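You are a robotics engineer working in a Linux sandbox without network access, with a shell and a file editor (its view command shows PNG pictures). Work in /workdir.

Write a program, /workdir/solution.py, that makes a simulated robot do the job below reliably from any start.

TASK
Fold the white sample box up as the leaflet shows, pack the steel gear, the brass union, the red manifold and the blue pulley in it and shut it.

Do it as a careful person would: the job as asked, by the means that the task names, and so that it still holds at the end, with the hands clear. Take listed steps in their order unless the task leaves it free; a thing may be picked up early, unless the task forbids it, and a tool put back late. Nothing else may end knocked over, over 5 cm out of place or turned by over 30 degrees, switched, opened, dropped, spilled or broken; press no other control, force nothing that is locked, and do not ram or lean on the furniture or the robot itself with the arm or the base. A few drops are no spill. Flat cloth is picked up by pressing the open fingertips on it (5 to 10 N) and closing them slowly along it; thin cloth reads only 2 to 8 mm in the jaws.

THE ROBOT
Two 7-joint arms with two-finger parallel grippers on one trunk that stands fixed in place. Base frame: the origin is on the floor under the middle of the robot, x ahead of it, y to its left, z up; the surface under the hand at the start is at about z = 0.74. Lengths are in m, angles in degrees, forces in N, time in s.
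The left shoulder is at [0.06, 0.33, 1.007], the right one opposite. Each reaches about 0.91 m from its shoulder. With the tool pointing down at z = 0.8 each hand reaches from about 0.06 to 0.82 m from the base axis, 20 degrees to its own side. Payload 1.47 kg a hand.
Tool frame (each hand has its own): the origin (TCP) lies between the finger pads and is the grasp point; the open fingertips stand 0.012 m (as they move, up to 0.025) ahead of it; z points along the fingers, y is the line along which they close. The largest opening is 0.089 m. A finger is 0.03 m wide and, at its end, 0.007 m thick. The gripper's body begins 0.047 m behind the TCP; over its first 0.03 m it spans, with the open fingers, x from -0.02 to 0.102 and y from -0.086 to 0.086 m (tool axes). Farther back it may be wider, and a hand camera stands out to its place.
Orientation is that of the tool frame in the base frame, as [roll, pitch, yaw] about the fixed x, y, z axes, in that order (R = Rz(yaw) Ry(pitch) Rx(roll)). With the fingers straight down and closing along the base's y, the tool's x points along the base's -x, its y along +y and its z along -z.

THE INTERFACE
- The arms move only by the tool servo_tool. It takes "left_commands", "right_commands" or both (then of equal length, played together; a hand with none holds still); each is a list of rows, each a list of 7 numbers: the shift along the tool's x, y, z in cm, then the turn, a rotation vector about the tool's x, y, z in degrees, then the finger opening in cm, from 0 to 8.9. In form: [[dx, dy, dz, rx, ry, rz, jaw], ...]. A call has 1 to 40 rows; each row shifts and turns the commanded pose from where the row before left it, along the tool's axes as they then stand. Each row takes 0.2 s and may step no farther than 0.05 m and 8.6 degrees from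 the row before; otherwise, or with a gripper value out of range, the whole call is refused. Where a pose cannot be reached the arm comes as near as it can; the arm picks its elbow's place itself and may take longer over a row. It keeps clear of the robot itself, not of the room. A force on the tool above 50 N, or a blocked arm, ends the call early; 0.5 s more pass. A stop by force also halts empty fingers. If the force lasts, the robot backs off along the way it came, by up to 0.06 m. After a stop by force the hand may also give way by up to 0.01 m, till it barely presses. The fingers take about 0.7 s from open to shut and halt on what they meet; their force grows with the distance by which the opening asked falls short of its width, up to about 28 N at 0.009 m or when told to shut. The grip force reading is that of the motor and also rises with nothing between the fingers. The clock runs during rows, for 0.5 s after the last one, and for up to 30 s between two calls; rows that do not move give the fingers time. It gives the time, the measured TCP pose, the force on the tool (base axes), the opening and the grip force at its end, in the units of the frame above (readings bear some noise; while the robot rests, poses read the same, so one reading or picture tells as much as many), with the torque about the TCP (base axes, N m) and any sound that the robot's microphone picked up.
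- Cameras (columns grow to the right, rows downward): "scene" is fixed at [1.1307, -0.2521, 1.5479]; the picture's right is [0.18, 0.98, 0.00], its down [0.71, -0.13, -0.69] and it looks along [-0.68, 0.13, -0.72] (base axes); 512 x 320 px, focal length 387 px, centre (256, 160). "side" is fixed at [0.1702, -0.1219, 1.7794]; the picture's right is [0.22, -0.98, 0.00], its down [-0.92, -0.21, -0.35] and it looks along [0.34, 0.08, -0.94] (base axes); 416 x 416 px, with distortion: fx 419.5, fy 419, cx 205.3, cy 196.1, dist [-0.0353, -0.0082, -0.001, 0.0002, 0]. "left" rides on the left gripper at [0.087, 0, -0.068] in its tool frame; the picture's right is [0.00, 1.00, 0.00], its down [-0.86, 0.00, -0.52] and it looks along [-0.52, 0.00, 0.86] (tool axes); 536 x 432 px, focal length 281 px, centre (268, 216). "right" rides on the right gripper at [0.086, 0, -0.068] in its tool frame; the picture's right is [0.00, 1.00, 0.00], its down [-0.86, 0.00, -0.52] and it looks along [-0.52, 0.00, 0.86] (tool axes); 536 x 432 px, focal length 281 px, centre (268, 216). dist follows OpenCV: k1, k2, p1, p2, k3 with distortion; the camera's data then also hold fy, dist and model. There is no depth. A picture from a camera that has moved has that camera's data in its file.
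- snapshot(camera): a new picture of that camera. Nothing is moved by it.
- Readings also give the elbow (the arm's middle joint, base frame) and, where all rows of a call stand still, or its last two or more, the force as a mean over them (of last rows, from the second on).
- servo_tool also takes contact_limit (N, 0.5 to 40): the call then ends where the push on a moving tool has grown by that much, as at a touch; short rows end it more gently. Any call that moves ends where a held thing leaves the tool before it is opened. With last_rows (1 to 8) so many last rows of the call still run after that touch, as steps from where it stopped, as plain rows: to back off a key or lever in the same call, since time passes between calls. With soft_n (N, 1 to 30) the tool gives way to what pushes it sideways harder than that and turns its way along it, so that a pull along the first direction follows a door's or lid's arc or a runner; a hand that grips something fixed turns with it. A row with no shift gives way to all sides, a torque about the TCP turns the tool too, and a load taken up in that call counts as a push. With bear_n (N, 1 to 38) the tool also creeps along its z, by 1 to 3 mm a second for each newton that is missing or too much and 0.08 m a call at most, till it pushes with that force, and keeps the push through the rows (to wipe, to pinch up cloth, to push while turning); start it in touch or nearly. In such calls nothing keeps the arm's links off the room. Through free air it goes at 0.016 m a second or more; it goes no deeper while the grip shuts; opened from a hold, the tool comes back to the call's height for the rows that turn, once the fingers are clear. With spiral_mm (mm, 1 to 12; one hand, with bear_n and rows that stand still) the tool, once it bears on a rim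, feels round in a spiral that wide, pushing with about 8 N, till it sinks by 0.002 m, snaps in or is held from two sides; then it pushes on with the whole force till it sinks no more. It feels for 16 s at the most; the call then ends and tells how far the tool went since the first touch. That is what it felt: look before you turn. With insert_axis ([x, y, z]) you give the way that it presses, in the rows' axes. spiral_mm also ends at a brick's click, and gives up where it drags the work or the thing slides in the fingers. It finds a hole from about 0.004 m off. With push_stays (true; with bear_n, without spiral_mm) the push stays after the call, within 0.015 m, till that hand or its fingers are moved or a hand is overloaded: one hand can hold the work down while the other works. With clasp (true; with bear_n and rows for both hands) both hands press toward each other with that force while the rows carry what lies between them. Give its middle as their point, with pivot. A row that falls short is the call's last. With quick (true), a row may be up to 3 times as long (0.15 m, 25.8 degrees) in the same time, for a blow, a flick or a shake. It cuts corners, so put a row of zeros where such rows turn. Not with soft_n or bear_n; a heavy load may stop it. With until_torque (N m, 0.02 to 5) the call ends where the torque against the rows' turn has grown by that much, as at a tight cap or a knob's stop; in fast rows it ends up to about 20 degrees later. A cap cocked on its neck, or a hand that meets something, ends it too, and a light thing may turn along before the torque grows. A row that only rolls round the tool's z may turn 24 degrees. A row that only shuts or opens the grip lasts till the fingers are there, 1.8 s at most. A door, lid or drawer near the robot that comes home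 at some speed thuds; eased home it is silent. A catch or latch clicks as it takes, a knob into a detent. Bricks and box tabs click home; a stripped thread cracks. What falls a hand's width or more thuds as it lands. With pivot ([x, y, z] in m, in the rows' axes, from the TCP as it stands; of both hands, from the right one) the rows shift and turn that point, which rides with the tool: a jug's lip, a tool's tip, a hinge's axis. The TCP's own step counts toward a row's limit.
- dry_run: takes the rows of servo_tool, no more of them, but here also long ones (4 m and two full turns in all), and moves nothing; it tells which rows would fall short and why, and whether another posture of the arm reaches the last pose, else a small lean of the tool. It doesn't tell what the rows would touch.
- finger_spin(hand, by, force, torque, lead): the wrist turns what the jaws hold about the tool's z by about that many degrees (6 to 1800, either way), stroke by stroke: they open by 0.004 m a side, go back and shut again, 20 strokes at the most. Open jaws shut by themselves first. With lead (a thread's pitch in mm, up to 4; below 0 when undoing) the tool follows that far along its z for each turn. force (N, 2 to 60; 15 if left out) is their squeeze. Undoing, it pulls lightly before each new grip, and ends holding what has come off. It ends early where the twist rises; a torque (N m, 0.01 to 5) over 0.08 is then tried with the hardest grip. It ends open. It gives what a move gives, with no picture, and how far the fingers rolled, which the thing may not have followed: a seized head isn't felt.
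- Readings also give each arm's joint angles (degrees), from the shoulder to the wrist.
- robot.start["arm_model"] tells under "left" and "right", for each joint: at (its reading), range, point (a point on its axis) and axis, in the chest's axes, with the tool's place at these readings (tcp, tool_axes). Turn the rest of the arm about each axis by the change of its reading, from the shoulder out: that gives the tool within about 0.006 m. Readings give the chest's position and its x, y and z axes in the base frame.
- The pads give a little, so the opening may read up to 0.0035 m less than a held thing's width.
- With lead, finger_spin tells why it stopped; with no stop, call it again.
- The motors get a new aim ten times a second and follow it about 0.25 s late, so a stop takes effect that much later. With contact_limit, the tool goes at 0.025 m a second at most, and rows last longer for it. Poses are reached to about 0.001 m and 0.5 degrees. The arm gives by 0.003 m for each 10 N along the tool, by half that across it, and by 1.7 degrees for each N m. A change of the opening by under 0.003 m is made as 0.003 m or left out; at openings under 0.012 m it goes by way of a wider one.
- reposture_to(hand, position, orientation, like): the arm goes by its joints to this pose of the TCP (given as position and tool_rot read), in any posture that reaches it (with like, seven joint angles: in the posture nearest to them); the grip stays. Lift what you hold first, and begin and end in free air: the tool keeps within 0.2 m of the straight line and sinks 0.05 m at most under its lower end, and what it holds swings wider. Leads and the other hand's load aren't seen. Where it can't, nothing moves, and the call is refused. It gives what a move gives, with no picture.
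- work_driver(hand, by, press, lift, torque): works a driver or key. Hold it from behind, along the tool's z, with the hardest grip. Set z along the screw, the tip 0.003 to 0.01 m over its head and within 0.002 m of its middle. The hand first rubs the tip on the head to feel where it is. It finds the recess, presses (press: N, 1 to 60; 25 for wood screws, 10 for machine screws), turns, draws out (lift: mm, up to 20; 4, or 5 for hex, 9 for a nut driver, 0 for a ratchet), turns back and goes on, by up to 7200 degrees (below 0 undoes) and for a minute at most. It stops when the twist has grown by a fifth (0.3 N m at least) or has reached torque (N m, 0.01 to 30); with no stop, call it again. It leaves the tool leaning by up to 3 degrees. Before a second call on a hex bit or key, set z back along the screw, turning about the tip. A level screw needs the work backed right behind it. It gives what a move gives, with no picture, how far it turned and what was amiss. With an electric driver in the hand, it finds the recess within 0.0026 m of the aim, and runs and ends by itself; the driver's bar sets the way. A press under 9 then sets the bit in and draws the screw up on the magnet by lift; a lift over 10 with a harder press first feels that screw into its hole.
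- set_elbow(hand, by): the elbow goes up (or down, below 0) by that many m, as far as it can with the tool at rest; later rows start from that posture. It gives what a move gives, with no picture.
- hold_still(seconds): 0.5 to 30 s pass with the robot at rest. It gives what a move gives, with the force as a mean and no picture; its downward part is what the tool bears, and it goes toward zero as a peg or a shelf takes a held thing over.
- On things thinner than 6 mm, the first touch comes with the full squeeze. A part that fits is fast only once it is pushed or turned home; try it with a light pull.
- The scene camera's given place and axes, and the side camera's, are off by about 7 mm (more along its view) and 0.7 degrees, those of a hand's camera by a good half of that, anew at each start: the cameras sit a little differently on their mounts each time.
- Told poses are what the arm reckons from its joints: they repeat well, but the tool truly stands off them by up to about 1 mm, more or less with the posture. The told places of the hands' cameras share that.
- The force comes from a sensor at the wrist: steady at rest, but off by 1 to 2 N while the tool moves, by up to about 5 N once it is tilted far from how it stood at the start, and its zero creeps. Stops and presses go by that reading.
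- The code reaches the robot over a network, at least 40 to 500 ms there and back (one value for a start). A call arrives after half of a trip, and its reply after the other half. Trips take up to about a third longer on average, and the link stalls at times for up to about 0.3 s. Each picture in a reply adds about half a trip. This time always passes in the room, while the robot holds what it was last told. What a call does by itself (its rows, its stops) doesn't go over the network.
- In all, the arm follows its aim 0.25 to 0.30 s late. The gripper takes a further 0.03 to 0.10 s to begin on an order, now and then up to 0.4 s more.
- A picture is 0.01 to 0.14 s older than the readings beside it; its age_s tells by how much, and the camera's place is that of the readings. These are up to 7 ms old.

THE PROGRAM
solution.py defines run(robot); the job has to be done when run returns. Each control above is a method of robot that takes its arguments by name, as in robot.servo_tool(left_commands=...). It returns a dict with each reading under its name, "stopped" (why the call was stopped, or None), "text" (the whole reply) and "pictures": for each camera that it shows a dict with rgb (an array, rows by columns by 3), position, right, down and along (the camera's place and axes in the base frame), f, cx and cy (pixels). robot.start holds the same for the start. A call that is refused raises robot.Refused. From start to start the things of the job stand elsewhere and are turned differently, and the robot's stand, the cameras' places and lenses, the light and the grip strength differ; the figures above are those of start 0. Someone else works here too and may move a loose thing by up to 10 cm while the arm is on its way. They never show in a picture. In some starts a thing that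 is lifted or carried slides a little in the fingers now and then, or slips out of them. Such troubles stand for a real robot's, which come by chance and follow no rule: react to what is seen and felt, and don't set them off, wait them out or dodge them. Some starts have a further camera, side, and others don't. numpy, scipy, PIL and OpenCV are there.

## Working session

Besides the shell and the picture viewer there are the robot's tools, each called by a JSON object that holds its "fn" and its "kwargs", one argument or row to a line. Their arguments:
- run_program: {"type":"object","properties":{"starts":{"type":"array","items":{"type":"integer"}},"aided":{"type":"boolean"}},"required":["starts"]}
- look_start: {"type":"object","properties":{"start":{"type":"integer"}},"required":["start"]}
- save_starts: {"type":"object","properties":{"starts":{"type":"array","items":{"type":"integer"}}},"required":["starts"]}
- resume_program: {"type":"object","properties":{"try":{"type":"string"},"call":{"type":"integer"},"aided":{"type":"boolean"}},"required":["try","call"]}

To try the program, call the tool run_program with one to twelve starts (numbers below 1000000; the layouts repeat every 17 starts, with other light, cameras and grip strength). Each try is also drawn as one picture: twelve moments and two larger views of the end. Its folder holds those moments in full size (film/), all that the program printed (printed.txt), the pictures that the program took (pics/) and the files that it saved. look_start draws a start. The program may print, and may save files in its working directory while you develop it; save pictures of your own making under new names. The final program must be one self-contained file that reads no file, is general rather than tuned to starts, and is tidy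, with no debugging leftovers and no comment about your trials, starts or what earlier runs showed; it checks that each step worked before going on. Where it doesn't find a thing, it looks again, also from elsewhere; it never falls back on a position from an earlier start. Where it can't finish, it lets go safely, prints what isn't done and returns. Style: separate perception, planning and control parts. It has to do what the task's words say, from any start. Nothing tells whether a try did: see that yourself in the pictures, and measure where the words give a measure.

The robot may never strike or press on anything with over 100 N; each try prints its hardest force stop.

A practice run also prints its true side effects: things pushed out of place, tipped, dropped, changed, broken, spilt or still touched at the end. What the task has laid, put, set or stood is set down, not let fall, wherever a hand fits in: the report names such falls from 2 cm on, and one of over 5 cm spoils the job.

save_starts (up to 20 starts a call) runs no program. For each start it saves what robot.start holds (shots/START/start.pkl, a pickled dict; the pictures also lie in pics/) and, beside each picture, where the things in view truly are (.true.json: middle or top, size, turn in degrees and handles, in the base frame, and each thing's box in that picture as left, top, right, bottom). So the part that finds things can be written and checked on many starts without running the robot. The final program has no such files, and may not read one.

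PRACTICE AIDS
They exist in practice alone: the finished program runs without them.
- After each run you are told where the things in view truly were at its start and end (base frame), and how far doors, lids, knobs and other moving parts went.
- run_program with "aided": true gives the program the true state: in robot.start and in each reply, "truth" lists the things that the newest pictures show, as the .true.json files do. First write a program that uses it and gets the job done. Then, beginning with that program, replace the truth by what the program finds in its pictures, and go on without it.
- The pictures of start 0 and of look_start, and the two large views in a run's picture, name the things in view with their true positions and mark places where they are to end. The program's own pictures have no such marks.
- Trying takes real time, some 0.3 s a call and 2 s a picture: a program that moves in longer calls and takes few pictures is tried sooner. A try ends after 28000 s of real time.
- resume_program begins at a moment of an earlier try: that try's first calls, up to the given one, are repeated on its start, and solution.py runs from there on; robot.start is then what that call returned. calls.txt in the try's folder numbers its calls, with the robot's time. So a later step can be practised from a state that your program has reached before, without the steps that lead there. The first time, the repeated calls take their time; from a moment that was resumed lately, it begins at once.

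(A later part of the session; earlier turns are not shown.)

```bash
cd /workdir; cat src/1_perception.py
```

```text
# =============================================================================
# Perception
# =============================================================================

def fill(shape, polygons):
    """A mask of polygons given in pixels."""
    mask = np.zeros(shape, np.uint8)
    for polygon in polygons:
        cv2.fillPoly(mask, [np.round(np.clip(polygon, -4000, 4000) * 16).astype(np.int32)], 1, shift=4)
    return mask


def hull(pixels):
    return cv2.convexHull(pixels.astype(np.float32))[:, 0]


def disc(radius):
    return cv2.getStructuringElement(cv2.MORPH_ELLIPSE, (2 * radius + 1, 2 * radius + 1))


def pick(image, pixels):
    """The image's values at the nearest pixels; zero outside it."""
    u, v = np.round(pixels[..., 0]).astype(int), np.round(pixels[..., 1]).astype(int)
    inside = (u >= 0) & (v >= 0) & (u < image.shape[1]) & (v < image.shape[0])
    return image[v * inside, u * inside] * inside


class Lens:
    """What is learnt about one hand camera: how it sits on its mount, and the table's colour in it."""

    def __init__(self):
        self.mount = np.zeros(6)
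        self.table_colour = None

    def learn_colour(self, rgb):
        """The table is the warmest large area in a picture."""
        colours = cv2.GaussianBlur(rgb, (0, 0), 2).reshape(-1, 3)
        colours = colours[colours.max(axis=1) > 40]
        warmth = np.log(colours[:, 0] / colours[:, 2])
        self.table_colour = np.median(colours[abs(warmth - np.percentile(warmth, 90)) < 0.12], axis=0)


class View:
    """One picture of a hand camera, with colours taken relative to the table's."""

    def __init__(self, picture, lens, jaw):
        self.lens = lens
        self.told_position = np.array(picture['position'], float)
        self.told_axes = np.array([picture[key] for key in ('right', 'down', 'along')], float)
        self.focal = vec(picture['f'], picture.get('fy', picture['f']))
        self.centre = vec(picture['cx'], picture['cy']) - 0.5
        rgb = picture['rgb'].astype(np.float32) + 1
        if picture.get('dist') is not None:
            matrix = vec((self.focal[0], 0, self.centre[0]), (0, self.focal[1], self.centre[1]), (0, 0, 1))
            rgb = np.maximum(cv2.undistort(rgb, matrix, np.array(picture['dist'], float)), 1)
        if lens.table_colour is None:
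            lens.learn_colour(rgb)
        self.shape = rgb.shape[:2]
        red, green, blue = cv2.split(cv2.GaussianBlur(rgb / lens.table_colour, (0, 0), 0.7))
        self.brightness = red
        self.greenish, self.bluish = np.log(green / red), np.log(blue / red)
        # Nil on the table and the floor, however they are lit; high on the card.
        self.whiteness = np.clip(np.minimum(blue - red, 2 * red - 0.9 * blue), 0, None)
        white = (self.whiteness > 0.27 * red) & (red > 0.45)
        brown = (abs(self.greenish) < 0.12) & (abs(self.bluish) < 0.2)
        self.clear = self.beside_fingers(jaw, dark=(red < 0.9) & ~brown)
        self.card = (2 * white.astype(np.float32) - 1) * self.clear
        self.table = brown & self.clear

    def beside_fingers(self, jaw, dark):
        """Where the hand's own fingers do not hide the scene."""
        axes = vec((0, 1, 0), (-0.857, 0, -0.515), (-0.515, 0, 0.857))
        seen = [(corners(*block) - CAMERA_ON_TOOL) @ axes.T for block in finger_blocks(jaw)]
        zone = fill(self.shape, [hull(c[:, :2] / c[:, 2:] * self.focal + self.centre) for c in seen])
        hidden = cv2.morphologyEx(cv2.dilate(zone, disc(25)) & dark, cv2.MORPH_OPEN, disc(3))
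        return cv2.dilate(cv2.morphologyEx(hidden, cv2.MORPH_CLOSE, disc(6)), disc(4)) == 0

    def pixels_on_level(self, z):
        return self.on_level(np.stack(np.indices(self.shape)[::-1], axis=-1), z)

    def discount_beyond(self, table):
        """White beyond the table may well be the robot, and a thin white line along its edge is the table's own."""
        inside = table.inside(self.pixels_on_level(TABLE_HEIGHT))
        self.card[(self.card > 0) & (inside < 0)] = 0.25
        self.whiteness = np.where(abs(inside) < 0.012, cv2.morphologyEx(self.whiteness, cv2.MORPH_OPEN, disc(2)),
                                  self.whiteness)

    def camera(self):
        """The camera's position and axes, corrected for its mount."""
        mount = self.lens.mount
        return (self.told_position + mount[:3] @ self.told_axes,
                cv2.Rodrigues(np.radians(mount[3:]))[0] @ self.told_axes)

    def project(self, points):
        position, axes = self.camera()
        seen = (points - position) @ axes.T
        return seen[..., :2] / np.maximum(seen[..., 2:], 0.01) * self.focal + self.centre

    def on_level(self, pixels, z):
        """The points at height z that these pixels show."""
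        position, axes = self.camera()
        rays = (pixels - self.centre) / self.focal @ axes[:2] + axes[2]
        return position + rays * (z - position[2]) / rays[..., 2:]


# ----- The box ----------------------------------------------------------------

# Points on the box's outline in one view: the panel of each, its place and
# outward normal in the cutting pattern, and that normal in the picture.
Edge = namedtuple('Edge', 'panel flat outward across')


def faces(view, box):
    """For each panel its placement, and the height in the pattern of the face that the view sees."""
    position = view.camera()[0]
    for name, (R, shift) in box.placements().items():
        yield name, R, shift, CARD * ((position - shift) @ R[:, 2] > CARD / 2)


def silhouette(view, box):
    return fill(view.shape, [view.project(PANELS[name].outline @ R[:, :2].T + face * R[:, 2] + shift)
                             for name, R, shift, face in faces(view, box)])


def outline_in(view, box):
    """The points of the box's edges that stand out against the background."""
    covered, found = silhouette(view, box), []
    for index, (name, R, shift, face) in enumerate(faces(view, box)):
        flat, outward = RIMS[name][0] + Z * face, RIMS[name][1]
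        at, ahead, beyond = (view.project((flat + 0.001 * way) @ R.T + shift)
                             for way in (0, np.cross(Z, outward), outward))
        across = (ahead - at)[:, ::-1] * (1, -1)
        across /= np.linalg.norm(across, axis=1, keepdims=True) + 1e-9
        across *= np.sign(np.sum(across * (beyond - at), axis=1, keepdims=True))
        keep = pick(covered, at - 3 * across) > 0
        for distance in (2, 5):
            keep &= (pick(covered, at + distance * across) == 0) & pick(view.clear, at + distance * across)
        found.append((np.full(keep.sum(), index), flat[keep], outward[keep], across[keep]))
    return Edge(*(np.concatenate(column) for column in zip(*found)))


def in_space(box, edge, flat=None):
    R, shift = (np.array(column)[edge.panel] for column in zip(*box.placements().values()))
    return np.einsum('nij,nj->ni', R, edge.flat if flat is None else flat) + shift


def edge_offsets(view, pixels, across, span):
    """How far outward the card's edge is seen from each pixel; nan where there is none."""
    if not len(pixels):
        return np.zeros(0)
    steps = np.arange(-span - 1.5, span + 1.6, 0.5)
    grid = (pixels[:, None] + steps[:, None] * across[:, None]).astype(np.float32)
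    profile = cv2.remap(view.whiteness, grid, None, cv2.INTER_LINEAR, borderMode=cv2.BORDER_REPLICATE)
    drop = profile[:, :-4] - profile[:, 4:]
    drop *= profile[:, 4:] < 0.7 * profile[:, :-4]
    best = np.argmax(drop[:, 1:-1], axis=1) + 1
    before, peak, after = (drop[np.arange(len(best)), best + k] for k in (-1, 0, 1))
    offsets = steps[best + 2] + 0.25 * (after - before) / np.maximum(2 * peak - before - after, 1e-6)
    return np.where((peak > 0.12) & (peak >= np.maximum(before, after)), offsets, np.nan)


def agreement(views, box):
    """The share of the box's outline that the views show where it is expected."""
    offsets = []
    for view in views:
        edge = outline_in(view, box)
        offsets.extend(edge_offsets(view, view.project(in_space(box, edge)), edge.across, 4))
    return np.mean(np.abs(offsets) < 2.5) if offsets else 0.0


def search_box(views, box, distance, swing, step):
    """The place near this one, on a grid, at which the box's outline fits the views best."""
    shifts = np.arange(-distance, distance + 1e-6, step)
    shifts = np.array([(x, y, 0) for x in shifts for y in shifts])
    probes = []
    for view in views:
        edge = outline_in(view, box)
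        for inward in (1, -1):
            points = in_space(box, edge, edge.flat - inward * 0.7 * step * edge.outward)
            probes.append((view, inward, box.frame.local(points)[::3]))
    best = (-np.inf, box)
    for dyaw in np.arange(-swing, swing + 1e-6, 300 * step):
        frame = box.frame.moved(dyaw=dyaw)
        score = sum(inward * pick(view.card, view.project(frame.point(local) + shifts[:, None])).sum(axis=1)
                    for view, inward, local in probes)
        if score.max() > best[0]:
            best = (score.max(), box.placed(frame.moved(*shifts[score.argmax(), :2])))
    return best[1]


def best_folds(views, box, choices):
    """The box with the choice of angles that fits the views best; ties go to the expected ones."""
    def score(angles):
        trial = box.folded(angles)
        fit = sum((silhouette(view, trial) * view.card).sum() for view in views)
        return fit - 1.5 * sum(abs(angle - box.angles[name]) for name, angle in angles.items())
    return box.folded(max(choices, key=score))


def fit_box(views, box, doubts, lenses=()):
    """Fits the box's place, its folds and the given cameras' mounts to the edges in the views.

    `doubts` tells for each fold to be fitted by how much it may differ from the given angle.
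    """
    spread = np.concatenate([(0.05, 0.05, 20.0), list(doubts.values())]
                            + [(0.005,) * 3 + (0.6,) * 3] * len(lenses))

    def apply(values):
        values = values * spread
        for k, lens in enumerate(lenses):
            lens.mount = values[3 + len(doubts) + 6 * k:][:6]
        angles = {name: box.angles[name] + change for name, change in zip(doubts, values[3:])}
        return box.placed(box.frame.moved(*values[:3])).folded(angles)

    def positions(values, edges):
        trial = apply(values)
        return np.concatenate([np.sum(view.project(in_space(trial, edge)) * edge.across, axis=1)
                               for view, edge in edges])

    values = np.zeros(len(spread))
    for span in (12, 9, 6, 4, 3, 2, 2):
        trial = apply(values)
        edges = [(view, outline_in(view, trial)) for view in views]
        offsets = np.concatenate([edge_offsets(view, view.project(in_space(trial, edge)), edge.across, span)
                                  for view, edge in edges])
        weights = np.nan_to_num(1 / (1 + (offsets / (0.35 * span)) ** 2))
        now = positions(values, edges)
        slopes = np.array([(positions(values + 0.001 * unit, edges) - now) / 0.001
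                           for unit in np.eye(len(values))])
        values = values + np.linalg.solve(slopes * weights @ slopes.T + np.eye(len(values)),
                                          slopes @ (weights * np.nan_to_num(offsets)) - values)
    return apply(values)


def track_box(views, box, unsure):
    """The box as the views show it, given where it is expected, or None.

    `unsure` holds a list of possible angles for each fold, or group of folds, just worked on.
    """
    doubts = {name: 3.0 for name, angle in box.angles.items() if angle}
    doubts.update({name: 8.0 for choices in unsure for name in choices[0]})
    best, best_share = None, 0.66
    for moved in (False, True):
        found = search_box(views, box, 0.14, 40, 0.01) if moved else box
        found = fit_box(views, found, {})
        for choices in unsure:
            found = best_folds(views, found, choices)
        found = fit_box(views, found, {name: doubt for name, doubt in doubts.items()
                                       if not (name in LOCKED and found.is_locked())})
        share = agreement(views, found)
        if share > best_share:
            best, best_share = found, share
        if best_share > 0.85:
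            break
    return best


# ----- The table and the parts ------------------------------------------------

class Table:
    """The outline of the table top, and the ground that tall things such as the leaflet take up."""

    CELL = 0.004
    CORNER = vec(0.1, -0.8)

    def __init__(self, views, box):
        cells = np.stack(np.meshgrid(np.arange(230), np.arange(400)), axis=-1)
        ground = box.frame.origin[2]
        points = self.in_base(cells, ground)
        bare = np.any([pick(view.table, view.project(points)) for view in views], axis=0)
        white = np.any([pick(view.card, view.project(points)) > 0 for view in views], axis=0)
        bare = cv2.morphologyEx(bare.astype(np.uint8), cv2.MORPH_OPEN, disc(2))
        _, labels, stats, _ = cv2.connectedComponentsWithStats(bare)
        bare &= (stats[:, cv2.CC_STAT_AREA] * self.CELL ** 2 > 0.004)[labels]
        if not bare.any():
            raise Trouble('the table is not to be seen')
        outline = hull(cells[bare > 0])
        top = fill(bare.shape, [outline])
        blank = fill(bare.shape, [self.in_cells(PANELS[name].outline @ R[:, :2].T + shift)
                                  for name, (R, shift) in box.placements().items()])
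        taken = top & cv2.dilate(white.astype(np.uint8), disc(3)) & ~bare & ~cv2.dilate(blank, disc(1))
        taken &= cv2.dilate(cv2.morphologyEx(taken, cv2.MORPH_OPEN, disc(10)), disc(5))
        self.outline = self.in_base(outline, 0)[:, :2].astype(np.float32)
        self.ends = {'right': self.outline[:, 1].min(), 'left': self.outline[:, 1].max()}
        self.edge_distances, self.room_distances = self.signed_distances(top), self.signed_distances(1 - taken)
        self.tall_points = np.vstack([self.in_base(cells[self.cut_at(taken, height)][::2], ground + height)
                                      for height in np.arange(0, 0.3, 0.03)])

    def in_base(self, cells, z):
        return np.concatenate([cells * self.CELL + self.CORNER, np.full((*cells.shape[:-1], 1), z)], axis=-1)

    def in_cells(self, points):
        return (points[..., :2] - self.CORNER) / self.CELL

    def cut_at(self, taken, height):
        """The rim of the tall things at that height; the leaflet leans away from the robot."""
        cut = taken & np.roll(taken, int(0.35 * height / self.CELL), axis=1)
        return cut > cv2.erode(cut, disc(1))

    def signed_distances(self, mask):
        inside, outside = (cv2.distanceTransform(m, cv2.DIST_L2, 5) for m in (mask, 1 - mask))
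        return np.clip((inside - outside + 0.5 - mask) * self.CELL, -1, 1)

    def inside(self, points):
        """How far the points lie inside the table's edge."""
        return pick(self.edge_distances + 1, self.in_cells(points)) - 1

    def room(self, points):
        """How far the points lie from anything tall."""
        return pick(self.room_distances, self.in_cells(points))


Part = namedtuple('Part', 'name frame fit')


def steel_coloured(view, box):
    """Steel is much bluer than the table and a little bluer than the card, and has no thin lines."""
    green, blue = view.greenish, view.bluish
    on_box = cv2.dilate(silhouette(view, box), disc(3)) > 0
    card = blue[on_box & (view.card > 0)]
    least = np.where(on_box, np.median(card) + 0.06 if len(card) else 0.5, 0.25)
    mask = (blue > least) & (green > 0.1) & (green < 0.45) & (view.brightness > 0.5)
    mask &= cv2.dilate((blue > 0.85).astype(np.uint8), disc(2)) == 0
    mask = cv2.morphologyEx(mask.astype(np.uint8), cv2.MORPH_CLOSE, disc(1))
    return cv2.morphologyEx(mask, cv2.MORPH_OPEN, disc(3)) > 0


def coloured_like(view, name, box):
    """The pixels that have the part's colour."""
    green, blue = view.greenish, view.bluish
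    if name == 'red manifold':
        mask = green < -0.3
    elif name == 'blue pulley':
        mask = blue > 0.95
    elif name == 'brass union':
        mask = (blue - 2 * green < -0.25) & (green > -0.2)
    else:
        mask = steel_coloured(view, box)
    return (mask & view.clear).astype(np.uint8)


def find_part(view, name, box, table):
    """The part where this view shows it whole, with how well it fits (0 to 1), or None."""
    kind, ground = KINDS[name], box.frame.origin[2]
    points = view.pixels_on_level(ground + kind.pieces[0][:, 2].mean())
    mask = coloured_like(view, name, box) & (table.inside(points) > 0) & (table.room(points) > 0)
    mask = cv2.morphologyEx(cv2.morphologyEx(mask, cv2.MORPH_CLOSE, disc(2)), cv2.MORPH_OPEN, disc(1))
    whole = cv2.erode(view.clear.astype(np.uint8), disc(2), borderValue=0)
    support = view.table | (silhouette(view, box) > 0)
    yaws = np.arange(0, 180, 180 if kind.is_round else 5)
    best = None
    for contour in cv2.findContours(mask, cv2.RETR_EXTERNAL, cv2.CHAIN_APPROX_NONE)[0]:
        if cv2.contourArea(contour) < 60 or not pick(whole, contour[:, 0]).all():
            continue
        blob = fill(view.shape, [contour[:, 0]])
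        if support[cv2.dilate(blob, disc(12)) > cv2.dilate(blob, disc(6))].mean() < 0.4:
            continue
        x, y, _ = points[blob > 0].mean(axis=0)
        shapes = (fill(view.shape, [hull(view.project(Frame(x, y, yaw, ground).point(piece)))
                                    for piece in kind.pieces]) for yaw in yaws)
        fits = np.array([np.count_nonzero(shape & blob) / np.count_nonzero(shape | blob) for shape in shapes])
        if fits.max() > (best.fit if best else 0.45):
            yaw = bearing(np.exp(30 * fits) @ [level(2 * yaw) for yaw in yaws]) / 2
            best = Part(name, Frame(x, y, yaw, ground), fits.max())
    return best
```

```bash
cd /workdir; cat src/2_planning.py
```

```text
# =============================================================================
# Planning
# =============================================================================

class Chain:
    """One arm's joints, to foresee what it can reach and where its elbow will go."""

    def __init__(self, hand, model, chest):
        self.side = OWN_SIDE[hand]
        self.start, self.limits = np.array(model['at']), np.array(model['range'])
        self.points, self.tcp = model['point'] + chest, model['tcp'] + chest
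        self.axes = model['axis'] / np.linalg.norm(model['axis'], axis=1, keepdims=True)
        self.R = Rotation.from_matrix(np.transpose(model['tool_axes'])).as_matrix()
        self.shoulder = self.points[0]

    def forward(self, joints):
        """Each joint's point and axis, and the TCP's position and orientation."""
        R, shift, points, axes = np.eye(3), np.zeros(3), [], []
        for point, axis, change in zip(self.points, self.axes, joints - self.start):
            points.append(R @ point + shift)
            axes.append(R @ axis)
            R = R @ turn(axis, change)
            shift = points[-1] - R @ point
        return np.array(points), np.array(axes), R @ self.tcp + shift, R @ self.R

    def jacobian(self, joints):
        points, axes, p, R = self.forward(joints)
        return np.vstack([np.cross(axes, p - points).T, axes.T]), p, R

    def step(self, joints, pose):
        """The least joint motion toward a pose, which is what the servo makes."""
        jacobian, p, R = self.jacobian(joints)
        error = np.concatenate([pose.p - p, cv2.Rodrigues(pose.R @ R.T)[0][:, 0]])
        return joints + np.degrees(jacobian.T @ np.linalg.solve(jacobian @ jacobian.T + 1e-4 * np.eye(6), error))

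    def swivels(self, joints):
        """The ways to swing the elbow round with the tool at rest, each a list of postures in steps."""
        pose = Pose(*self.forward(joints)[2:], 0.0)
        idle = np.linalg.svd(self.jacobian(joints)[0])[2][-1]
        found = [[]]
        for way in (idle, -idle):
            posture, trail = joints, []
            for count in range(1, 81):
                onward = np.linalg.svd(self.jacobian(posture)[0])[2][-1]
                way = onward * np.sign(onward @ way)
                posture = self.step(posture + 4 * way, pose)
                if (np.linalg.norm(self.elbow(posture) - self.elbow(joints)) > 0.25
                        or self.slack(posture) < min(3, self.slack(joints))):
                    break
                if count % 4 == 0:
                    trail = trail + [posture]
                    found.append(trail)
        return found

    def elbow(self, joints):
        return self.forward(joints)[0][3]

    def outermost(self, joints):
        """How far the elbow and the bulge of the forearm stand out to the arm's own side."""
        points, axes, _, _ = self.forward(joints)
        elbow, wrist = self.side * points[[3, 4], 1]
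        return max(elbow, (elbow + wrist) / 2) + 0.09 * abs(axes[3, 1]) + 0.05

    def follow(self, joints, poses):
        """The postures that the servo goes through along these poses."""
        postures = []
        for pose in poses:
            joints = self.step(joints, pose)
            postures.append(joints)
        return postures

    def slack(self, joints):
        """Degrees left to the nearest joint limit."""
        return min(np.min(joints - self.limits[:, 0]), np.min(self.limits[:, 1] - joints))

    def stretch(self, pose):
        """How much farther the wrist would have to go than it comfortably does."""
        return np.linalg.norm(pose.p - 0.247 * pose.R[:, 2] - self.shoulder) - 0.705

    def within_reach(self, pose):
        """The pose, drawn back toward the shoulder as far as need be."""
        back = level(bearing(self.shoulder - pose.p))
        poses = (pose._replace(p=pose.p + back * distance) for distance in np.arange(0, 0.5, 0.01))
        return next((nearer for nearer in poses if self.stretch(nearer) < 0), pose)

    def give(self, joints):
        """The matrix that turns a force on the hand into how far the hand gives way."""
        levers = self.jacobian(joints)[0][:3]
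        return 0.00108 * levers @ levers.T + 0.00023 * np.eye(3)

    def swivel_for(self, joints, poses, bound):
        """The postures to go through before these poses, if any.

        They keep the elbow high and within `bound` sideways, and the joints off their limits. With the
        shoulder turned little, the upper arm leans forward and back as the hand moves, rather than outward.
        """
        def cost(trail):
            start = trail[-1] if trail else joints
            postures = np.array([start] + self.follow(start, poses))
            excess = np.maximum([self.outermost(posture) + 0.012 - bound for posture in postures], 0)
            cramped = max(15 - min(self.slack(posture) for posture in postures), 0)
            turned = max(abs(postures[-1, 0]) - 45, 0)
            return (120 * excess.max() ** 2 + 60 * excess[-1] ** 2 + 0.01 * cramped + 0.001 * turned
                    - self.elbow(postures[-1])[2] + 0.015 * bool(trail) + 0.001 * len(trail))
        return min(self.swivels(joints), key=cost)[::-2][::-1]

    def poses_within(self, joints, poses, bound):
        """How many of the poses the servo gets through before it takes the elbow beyond the bound."""
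        bound = max(bound, self.outermost(joints) + 0.001)
        postures = self.follow(joints, poses)
        return next((k for k, posture in enumerate(postures) if self.outermost(posture) > bound), len(poses))

    def route(self, start, heading, goals):
        """Poses from `start` through the goals, turning the way round that the wrist can."""
        poses = []
        for goal in goals:
            lean = heading_and_lean(start.R)[1]
            goal_heading, goal_lean = heading_and_lean(goal.R)
            goal_heading = nearest(goal_heading, bearing(goal.p - self.shoulder))
            angle = abs(goal_heading - heading) + np.linalg.norm(goal_lean - lean)
            count = int(max(np.linalg.norm(goal.p - start.p) / 0.035, angle / 7.5)) + 1
            for t in np.arange(1, count + 1) / count:
                leaning = lean + t * (goal_lean - lean)
                R = tool(heading + t * (goal_heading - heading), bearing(leaning), np.linalg.norm(leaning))
                poses.append(Pose(start.p + t * (goal.p - start.p), R, goal.jaw))
            start, heading = goal, goal_heading
        return poses

    def heading(self, joints):
        """The tool's heading, counted as far round as the wrist is wound."""
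        _, _, p, R = self.forward(joints)
        return nearest(heading_and_lean(R)[0], bearing(p - self.shoulder) + self.side * joints[6])


# ----- Where to fold ----------------------------------------------------------

# How a panel is creased: which hand folds it with what heading, where along the
# hinge it pries and pushes, and where and how the other hand holds the box down.
Crease = namedtuple('Crease', 'folder heading pry_at push_at holder hold_at hold_stance')
CREASES = {'flap': Crease('left', 0, 0 * X, 0 * X, 'right', vec(0, 0.215, 0), Stance(tool(0, -90, 25))),
           'inner wall': Crease('right', 0, 0 * X, 0 * X, 'left', vec(0, 0.05, 0), Stance(tool(90, 90, 22)))}
for _sign, _which in SIDES.items():
    CREASES[f'{_which} side'] = Crease('right', -90, 0.02 * Y, -0.03 * Y, 'left', vec(-0.03 * _sign, 0.03, 0),
                                       Stance(tool(90, 90 + 20 * _sign, 25)))
    CREASES[f'{_which} wing'] = Crease('left', 90, 0.25 * Y, 0.28 * Y, 'right', vec(-0.03 * _sign, 0.215, 0),
                                       Stance(tool(90 + 90 * _sign, -90 - 20 * _sign, 25)))


def rectangle(half_width, front, back):
    outline = vec((half_width, front), (half_width, back), (-half_width, back), (-half_width, front))
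    return along_outline(outline, 0.01)[0]


def in_the_way(part, frame):
    """Whether the part lies where the blank or a fingertip goes when the box is folded there."""
    x, y, _ = frame.local(part.frame.origin)
    zones = ((0.175, -0.18), (0.1, -0.215), (0.03, -0.245))
    distance = min(np.hypot(max(abs(x) - half_width, 0), max(front - y, y - 0.42, 0)) for half_width, front in zones)
    return distance < np.linalg.norm(KINDS[part.name].size[:2]) / 2


def choose_spot(table, parts, chains, ground):
    """Where to fold: the bottom on the table, room before the leaflet, everything within reach.

    The near side had better not end flush with the table's edge, which would catch the prying finger.
    """
    room, support = rectangle(0.19, -0.19, 0.39), rectangle(0.085, -0.2, 0.37)
    reaches = []
    for name, crease in CREASES.items():
        panel = PANELS[name]
        edge = panel.hinge + panel.outward * (panel.length + 0.01)
        reaches += [(crease.holder, crease.hold_at, crease.hold_stance),
                    (crease.folder, edge + crease.pry_at, pad(crease.heading, panel.outward, 8, 0.05))]

    def cost(frame):
        faults = (max(0.005 - table.room(frame.point(room)).min(), 0)
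                  + max(0.012 - table.inside(frame.point(support)).min(), 0)
                  + max(max(chains[hand].stretch(frame.pose(*where)) for hand, *where in reaches), 0))
        x, y, _ = frame.origin
        is_flush = -0.012 < table.inside(frame.point((-0.1425, 0.02, 0))) < 0.026
        return (100 * faults + 0.03 * is_flush + 0.02 * sum(in_the_way(part, frame) for part in parts)
                + 2 * abs(x - 0.47) + 0.5 * abs(y - 0.03) + 0.003 * abs(frame.yaw))
    return min((Frame(x, y, yaw, ground) for x in np.arange(0.37, 0.56, 0.005)
                for y in np.arange(-0.02, 0.09, 0.02) for yaw in range(-15, 16, 5)), key=cost)


def slide_path(start, goal, count):
    """Frames from one to the other, turning about the middle of the blank."""
    middle = vec(0, 0.085, 0)
    frames = []
    for t in np.arange(count + 1) / count:
        yaw = start.yaw + t * (goal.yaw - start.yaw)
        x, y, z = start.point(middle) + t * (goal.point(middle) - start.point(middle)) - turn(Z, yaw) @ middle
        frames.append(Frame(x, y, yaw, z))
    return frames


def beyond(start, goal):
    """Where to drag to so as to reach the goal, since the blank lags behind the fingers."""
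    lag = np.clip(0.25 * (goal.origin - start.origin), -0.008, 0.008)
    return goal.moved(*lag[:2], np.clip(0.4 * (goal.yaw - start.yaw), -3, 3))


def swept(part, box, spot):
    """Whether the blank would push the part on its way to the spot."""
    gaps = [np.linalg.norm(box.placed(frame).rim()[:, :2] - part.frame.origin[:2], axis=1).min()
            for frame in slide_path(box.frame, spot, 12)]
    return min(gaps) < min(KINDS[part.name].size[0] / 2 + 0.008, gaps[0] - 0.004)


# ----- Grasps -----------------------------------------------------------------

# A grasp in the base frame, with the opening to come down with. A plain one can go straight into the box.
Grasp = namedtuple('Grasp', 'pose opening is_plain')
TIP_HEIGHT = 0.004
HAND_HEIGHT = 0.085
GATE = -0.155  # how far before the box's middle a carried part has to be over its walls


def obstacles(table, box, parts):
    """Points on everything that the hand must not touch."""
    rim = box.rim()
    points = [table.tall_points, rim[rim[:, 2] > box.frame.origin[2] + 0.006]]
    for part in parts:
        (length, width, height), is_round = KINDS[part.name][:2]
        top = upright(width / 2, 0) if is_round else rectangle(length / 2, -width / 2, width / 2)
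        points.append(part.frame.point(top + Z * (height - 0.005)))
    return np.vstack(points)


def clearance(pose, points, table):
    """How far the right hand stays from the points, and from a wall just beyond the table's end."""
    local = (points - pose.p) @ pose.R
    blocks = hand_blocks(pose.jaw)
    to_points = min(np.linalg.norm(np.maximum(np.maximum(low - local, local - high), 0), axis=1).min(initial=1)
                    for low, high in blocks)
    to_wall = min((corners(*block) @ pose.R[1]).min() for block in blocks) + pose.p[1] - table.ends['right'] + 0.01
    return min(to_points, to_wall)


def grasps_for(part, points, table, chain):
    """The ways for the right hand to take the part, the best first."""
    length, width, height = KINDS[part.name].size
    if KINDS[part.name].is_round:
        ways = [(heading, width) for heading in range(-165, 181, 15)]
    else:
        ways = [(part.frame.yaw + angle, length if angle % 180 else width) for angle in (0, 90, 180, 270)]
    outward = bearing(part.frame.origin - chain.shoulder)
    rated = []
    for heading, jaw in ways:
        for tilt in (0, 15, -15, 30):
            R = tool(heading, heading + 180, tilt)
            tip = part.frame.origin + Z * (TIP_HEIGHT + 0.015 * sin(abs(tilt))) + level(heading) * 0.02 * sin(tilt)
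            pose = Pose(tip - R[:, 2] * tip_depth(jaw), R, jaw)
            stretch = chain.stretch(pose._replace(p=pose.p + Z * HAND_HEIGHT))
            wound = abs(nearest(heading, outward) - outward)
            for margin in (0.026, 0.014):
                opening = min(jaw + margin, WIDEST)
                free = min(clearance(pose._replace(jaw=opening), points, table), 0.008)
                is_plain = jaw == width and abs(tilt) < 20
                cost = (400 * (0.008 - free) + 200 * max(stretch, -0.43 - stretch, 0) + 0.1 * max(wound - 140, 0)
                        + 0.002 * wound + 0.03 * abs(tilt) + 30 * (0.026 - margin) + 0.8 * (not is_plain))
                rated.append((cost, Grasp(pose, opening, is_plain)))
    return [grasp for _, grasp in sorted(rated, key=lambda item: item[0])]


def choose_parking(part, grasp, others, points, table, chain, spot):
    """A free place within easy reach, out of the way of the folding: the shift that takes the part there."""
    def cost(shift):
        parked = part._replace(frame=part.frame.moved(*shift[:2]))
        place, pose = parked.frame.origin, grasp.pose._replace(p=grasp.pose.p + shift, jaw=grasp.opening)
        apart = min((np.linalg.norm(other.frame.origin - place) for other in others), default=1)
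        reach = np.linalg.norm(place[:2] - chain.shoulder[:2])
        return (100 * max(0.01 - clearance(pose, points, table), 0) + 100 * max(chain.stretch(pose), 0)
                + 20 * max(0.1 - apart, 0) + 10 * max(0.07 - table.inside(place), 0)
                + 10 * max(0.12 - table.room(place), 0) + 10 * max(0.34 - reach, reach - 0.62, 0)
                + 10 * max(table.ends['right'] + 0.1 - place[1], 0)
                + 10 * in_the_way(parked, spot.moved(dy=-0.025)) + np.linalg.norm(shift))
    places = [vec(x, y, 0) for x in np.arange(0.3, 0.75, 0.025) for y in np.arange(-0.55, -0.15, 0.025)]
    return min((place - part.frame.origin * (1, 1, 0) for place in places if table.inside(place) > 0.04), key=cost)


def carry_height(pose, box):
    """How high a part is carried at that place: just over the other parts, or over the box's walls."""
    return 0.068 if box.is_locked() and box.frame.local(pose.p)[1] > GATE else 0.033


def carry_way(lifted, goal, box):
    """From a lifted part to above its goal, staying low till just before the box."""
    over = raised(goal, carry_height(goal, box))
    if over.p[2] < lifted.p[2] + 0.02:
        return [raised(over, max(lifted.p[2] - over.p[2], 0))]
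    gate = over._replace(p=over.p + box.frame.R[:, 1] * (GATE - box.frame.local(over.p)[1]))
    return [raised(gate, lifted.p[2] - gate.p[2]), gate, over]


def packing_pose(name, grasp, frame):
    """The pose that stands the grasped part on its place in the box."""
    swing = turn(Z, frame.yaw - heading_and_lean(grasp.pose.R)[0])
    R = swing @ grasp.pose.R
    tilt = np.degrees(np.arcsin(R[2, 0]))
    tip = frame.point((*KINDS[name].place, CARD)) + Z * (TIP_HEIGHT + 0.015 * sin(abs(tilt)))
    return Pose(tip + frame.R[:, 0] * 0.02 * sin(tilt) - R[:, 2] * tip_depth(grasp.pose.jaw), R, grasp.pose.jaw)
```

```bash
cd /workdir; sed -n 1,300p src/3_control.py
```

```text
# =============================================================================
# Control
# =============================================================================

class Arms:
    """Moves both hands to poses in the base frame and reads what they feel."""

    MOST_GIVE = 0.031  # an arm that is held much farther from its aim counts as blocked

    def __init__(self, robot):
        self.robot, self.state = robot, robot.start
        chest = np.array(self.state['chest position'])
        self.chains = {hand: Chain(hand, self.state['arm_model'][hand], chest) for hand in HANDS}
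        self.aim = {hand: self.pose(hand) for hand in HANDS}
        self.bounds = dict.fromkeys(HANDS, 0.45)
        self.pressing, self.carrying, self.clicks = set(), False, 0

    def pose(self, hand):
        R = Rotation.from_euler('xyz', self.state[f'{hand}_tool_rot'], degrees=True).as_matrix()
        return Pose(np.array(self.state[f'{hand}_position']), R, np.clip(self.state[f'{hand}_width'], 0, WIDEST))

    def tip(self, hand, at=(0, 0, 0)):
        p, R, jaw = self.pose(hand)
        return p + R @ (at + Z * tip_depth(jaw))

    def force(self, hand):
        return np.array(self.state[f'{hand}_ft_force'])

    def joints(self, hand):
        return np.array(self.state[f'{hand}_joint angles'])

    def give(self, hand, force):
        return self.chains[hand].give(self.joints(hand)) @ force

    def note(self, reply):
        self.state = reply
        self.clicks += str(reply.get('heard', '')).count('click')

    def take_measured(self, *hands):
        """Counts further moves from where these hands are."""
        for hand in hands:
            self.aim[hand] = self.pose(hand)._replace(jaw=self.aim[hand].jaw)

    def subdivide(self, goals, step):
        """Equally long lists of poses through the goals, fine enough for one row each."""
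        paths = {hand: [self.aim[hand]] for hand in goals}
        for k in range(max(len(poses) for poses in goals.values())):
            legs = {hand: (paths[hand][-1], poses[min(k, len(poses) - 1)]) for hand, poses in goals.items()}
            count = int(max(max(np.linalg.norm(b.p - a.p) / step, np.linalg.norm(turn_between(a.R, b.R)) / 8)
                            for a, b in legs.values())) + 1
            for hand, (a, b) in legs.items():
                swing = turn_between(a.R, b.R)
                paths[hand] += [Pose(a.p + t * (b.p - a.p), a.R @ turn(swing, t), a.jaw + t * (b.jaw - a.jaw))
                                for t in np.arange(1, count + 1) / count]
        return {hand: path[1:] for hand, path in paths.items()}

    def rows(self, hand, poses):
        rows = []
        for pose in poses:
            p, R, _ = self.aim[hand]
            row = [*(100 * (pose.p - p) @ R), *turn_between(R, pose.R), 100 * np.clip(pose.jaw, 0, WIDEST)]
            rows.append([round(float(value), 5) for value in row])
            self.aim[hand] = pose
        return rows

    def is_free(self, hand):
        return (hand not in self.pressing and np.linalg.norm(self.force(hand)) < 5
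                and np.linalg.norm(self.pose(hand).p - self.aim[hand].p) < 0.004)

    def clear_rows(self, hand, poses):
        """How many of the poses to go through before seeing to the elbow, which is swung in when it is time."""
        def count():
            return self.chains[hand].poses_within(self.joints(hand), poses, self.bounds[hand] + 0.01)
        if not self.is_free(hand):
            return len(poses)
        if count() < min(2, len(poses)):
            self.swing_elbow(hand, poses[:10])
        return max(count(), 2)

    def move(self, goals, step=0.04, rest=0, resumes=3, **options):
        """Takes each hand through its list of poses. Tells whether a contact limit ended the move."""
        paths = {hand: path + path[-1:] * rest for hand, path in self.subdivide(goals, step).items()}
        while any(paths.values()):
            count = min(self.clear_rows(hand, path[:40]) for hand, path in paths.items())
            commands = {f'{hand}_commands': self.rows(hand, path[:count]) for hand, path in paths.items()}
            self.note(self.robot.servo_tool(**commands, **options))
            stop = self.state['stopped']
            if stop:
                self.take_measured(*paths)
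                if 'contact_limit' in options and 'changed' in stop:
                    return True
                if 'held thing' in stop and self.carrying:
                    raise Trouble('the part slipped out of the fingers')
                if 'held thing' not in stop or not resumes:
                    raise Trouble(stop)
                row = re.search(r'row (\d+)', stop)
                done = int(row.group(1)) - 1 if row else 0
                remaining = {hand: path[min(done, len(path) - 1):] for hand, path in paths.items()}
                return self.move(remaining, step * 1.01, 0, resumes - 1, **options)
            paths = {hand: path[count:] for hand, path in paths.items()}
        return False

    def shift(self, hand, by, **options):
        return self.move({hand: [self.aim[hand]._replace(p=self.aim[hand].p + by)]}, **options)

    def grip(self, hand, jaw):
        self.move({hand: [self.aim[hand]._replace(jaw=jaw)]})

    def wait(self, seconds):
        self.note(self.robot.hold_still(seconds=seconds))

    def travel(self, goals, onward=None, rest=0, leeway=0.015):
        """Moves through free air, first swinging an elbow aside if the way, or the poses `onward`, call for that."""
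        routes = {}
        for hand, poses in goals.items():
            chain, joints = self.chains[hand], self.joints(hand)
            routes[hand] = chain.route(self.aim[hand], chain.heading(joints), poses)
            ahead = chain.route(self.aim[hand], chain.heading(joints), poses + (onward[hand] if onward else []))
            if not self.carrying:
                self.swing_elbow(hand, ahead[::-2][::-1])
        self.move(routes, step=0.02 if self.carrying else 0.04, rest=rest)
        for hand in goals:
            if np.linalg.norm(self.pose(hand).p - self.aim[hand].p) > leeway:
                self.wait(1)
                missed = np.linalg.norm(self.pose(hand).p - self.aim[hand].p)
                self.take_measured(hand)
                if missed > leeway:
                    raise Trouble(f'the {hand} hand does not get to its place')

    def swing_elbow(self, hand, poses):
        """Takes the posture that suits these poses, with the hand staying where it is."""
        p, R, _ = self.aim[hand]
        orientation = Rotation.from_matrix(R).as_euler('xyz', degrees=True)
        for joints in self.chains[hand].swivel_for(self.joints(hand), poses, self.bounds[hand]):
            try:
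                self.note(self.robot.reposture_to(hand=hand, position=p.tolist(), orientation=orientation.tolist(),
                                                  like=joints.tolist()))
            except self.robot.Refused:
                return
            if self.state['stopped']:
                self.take_measured(hand)
                raise Trouble(self.state['stopped'])

    def touch(self, hand, depth, limit=3):
        """Lowers the hand till it meets something. Tells whether it did."""
        return self.shift(hand, -Z * depth, contact_limit=limit)

    def bear(self, forces, rounds=2):
        """Sets the force that each of these hands feels, by way of its give."""
        for _ in range(rounds):
            shifts = {hand: limited(self.give(hand, self.force(hand) - force), 0.009) for hand, force in forces.items()}
            self.move({hand: [self.aim[hand]._replace(p=self.aim[hand].p + by)] for hand, by in shifts.items()}, rest=1)

    def hold_down(self, hand, depth, force):
        """Presses on what lies under the hand till it feels that force, and keeps pressing."""
        if not self.touch(hand, depth):
            raise Trouble(f'the {hand} hand finds nothing to hold down')
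        self.pressing.add(hand)
        give = np.linalg.norm(self.give(hand, force))
        way, force = self.give(hand, force) / give, force * min(1, self.MOST_GIVE / give)
        error = 0 * Z
        for _ in range(2):
            self.shift(hand, limited(self.give(hand, error), 0.004), step=0.004, rest=6, push_stays=True,
                       bear_n=float(force @ way), insert_axis=(-way @ self.aim[hand].R).tolist())
            error = self.force(hand) - force
            if np.linalg.norm(error) < 2:
                break
        self.aim[hand] = self.aim[hand]._replace(p=self.pose(hand).p - self.give(hand, self.force(hand)))

    def let_go(self, hand, height):
        """Takes a pressing hand off without dragging what is under it."""
        self.pressing.discard(hand)
        here = self.pose(hand)._replace(R=self.aim[hand].R, jaw=self.aim[hand].jaw)
        self.move({hand: [here, here, raised(here, height)]}, rest=2)
        self.take_measured(hand)

    def withdraw(self, ceiling):
        """Lifts both hands straight up to that height, the pressing one last."""
        for hand in sorted(HANDS, key=lambda hand: hand in self.pressing):
            height = ceiling - self.tip(hand)[2]
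            with suppress(Trouble):
                if hand in self.pressing:
                    self.let_go(hand, max(height, 0.02))
                elif height > 0:
                    self.shift(hand, Z * height, rest=2)
                    self.take_measured(hand)


def up_from(outward, angle):
    """Along a panel that is folded up by the angle, and across it toward its inner face."""
    return outward * cos(angle) + Z * sin(angle), Z * cos(angle) - outward * sin(angle)


class Folder:
    """The two-handed moves that fold the box. Points and stances are given in the box's frame."""

    HOVER = 0.1

    def __init__(self, arms, box, table):
        self.arms, self.box, self.frame, self.table = arms, box, box.frame, table

    def poses(self, points, stance):
        return [self.frame.pose(point, stance) for point in points]

    def go(self, hand, points, stance, **options):
        return self.arms.move({hand: self.poses(points, stance)}, **options)

    def tip(self, hand, stance):
        return self.frame.local(self.arms.tip(hand, stance.at))

    def force(self, hand):
        return self.arms.force(hand) @ self.frame.R

    def shift(self, hand, by, **options):
        return self.arms.shift(hand, self.frame.R @ by, **options)

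    def hover(self, places):
        """Brings each hand, by way of its own end of the box, over the first of the places where it will work."""
        def over(hand, aside, height):
            (x, y, _), stance = places[hand][0]
            return self.poses([vec(x, y + aside * OWN_SIDE[hand], height)], stance)
        ready = {hand: over(hand, 0, self.HOVER) for hand in places}
        work = {hand: [self.frame.pose(*place) for place in places[hand]] for hand in places}
        self.arms.travel({hand: over(hand, 0.11, self.HOVER + 0.02) for hand in places},
                         {hand: ready[hand] + work[hand] for hand in places})
        self.arms.travel(ready, work, rest=1)

    def part_hands(self):
        """Takes hands that are over the box apart, each toward its own end."""
        self.arms.travel({hand: [aim._replace(p=aim.p + self.frame.R @ Y * 0.11 * OWN_SIDE[hand] + Z * 0.02)]
                          for hand, aim in self.arms.aim.items()}, leeway=0.1)

    def hold(self, hand, point, stance, force, brace=0 * Z):
        """Holds the box down, braced sideways against the push that the other hand will give it."""
        self.go(hand, [point + Z * 0.016], stance)
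        self.arms.hold_down(hand, 0.024, Z * force - self.frame.R @ brace)

    # ----- The flat blank -----

    DRAG = {'right': (vec(0, -0.03, 0), Stance(tool(-90), WIDEST)),
            'left': (vec(0, 0.24, 0), Stance(tool(90), WIDEST))}

    def drag_places(self, goal):
        return {hand: [(point, stance), (self.frame.local(goal.point(point)), stance)]
                for hand, (point, stance) in self.DRAG.items()}

    def drag(self, goal):
        """Slides the blank to the goal under both hands."""
        arms = self.arms
        arms.move({hand: self.poses([point + Z * 0.014], stance) for hand, (point, stance) in self.DRAG.items()})
        for hand in HANDS:
            if not arms.touch(hand, 0.022):
                raise Trouble('the blank is not felt under the fingers')
        arms.bear(dict.fromkeys(HANDS, 9 * Z))
        goal, paths = beyond(self.frame, goal), {}
        for hand, (p, R, jaw) in arms.aim.items():
            paths[hand] = [Pose(frame.point(self.frame.local(p)), frame.R @ self.frame.R.T @ R, jaw)
                           for frame in slide_path(self.frame, goal, 6)[1:]]
        arms.move(paths, step=0.009, rest=1)
        arms.bear(dict.fromkeys(HANDS, 9 * Z), rounds=1)
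        arms.move({hand: [raised(aim, 0.08)] for hand, aim in arms.aim.items()})

    # ----- Creasing one panel -----

    PRIES = ((11.5, 0), (14, -0.0007), (9, 0.0007), (12, -0.0012))  # push and change of height, try after try

    def pry(self, name, hinge, length, attempt):
        """Lifts a flat panel by pressing a pad on its cut edge and swinging that edge up."""
        crease, outward = CREASES[name], PANELS[name].outward
        hand, stance = crease.folder, pad(crease.heading, outward, 8, 0.05)
        push, leeway = self.PRIES[attempt % len(self.PRIES)]
        hinge = hinge + crease.pry_at
        outside = (hinge + outward * (length + 0.009)) * (1, 1, 0)
        self.go(hand, [outside + Z * 0.008], stance)
        table_beyond = self.table.inside(self.frame.point(hinge + outward * length))
        if table_beyond > 0.022 and self.arms.touch(hand, 0.011, limit=2):
            hinge[2], preload = self.tip(hand, stance)[2], Z * (0.002 - leeway)
        else:
            hinge[2], preload = (0.0008 if table_beyond > -0.008 else -0.002) + leeway, 0 * Z
        self.go(hand, [outside + Z * hinge[2] - preload, hinge + outward * (length - 0.004) - preload], stance,
                step=0.004, rest=1)
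        for _ in range(4):
            force = self.force(hand)
            missing = push - force @ outward
            if abs(missing) < 2:
                break
            ease = np.clip(force[2] + 0.5, -2, 5) * 0.0004 * (missing < 4)
            self.shift(hand, Z * ease - outward * np.clip(missing * 0.0007, -0.003, 0.005), step=0.004, rest=1)
        edge = self.tip(hand, stance)
        hinge = vec(*(edge - outward * length)[:2], hinge[2])
        p, R, jaw = self.arms.aim[hand]
        aimed = self.frame.local(p + R @ (stance.at + Z * tip_depth(jaw))) - hinge
        radius, aside = aimed @ outward, aimed - outward * (aimed @ outward)
        lifted = 0
        for angle in (8, 18, 32, 46, 58):
            self.go(hand, [hinge + aside + radius * up_from(outward, angle)[0]], stance, step=0.004, rest=1)
            arm = self.tip(hand, stance) - hinge
            arm = outward * (arm @ outward) + Z * arm[2]
```

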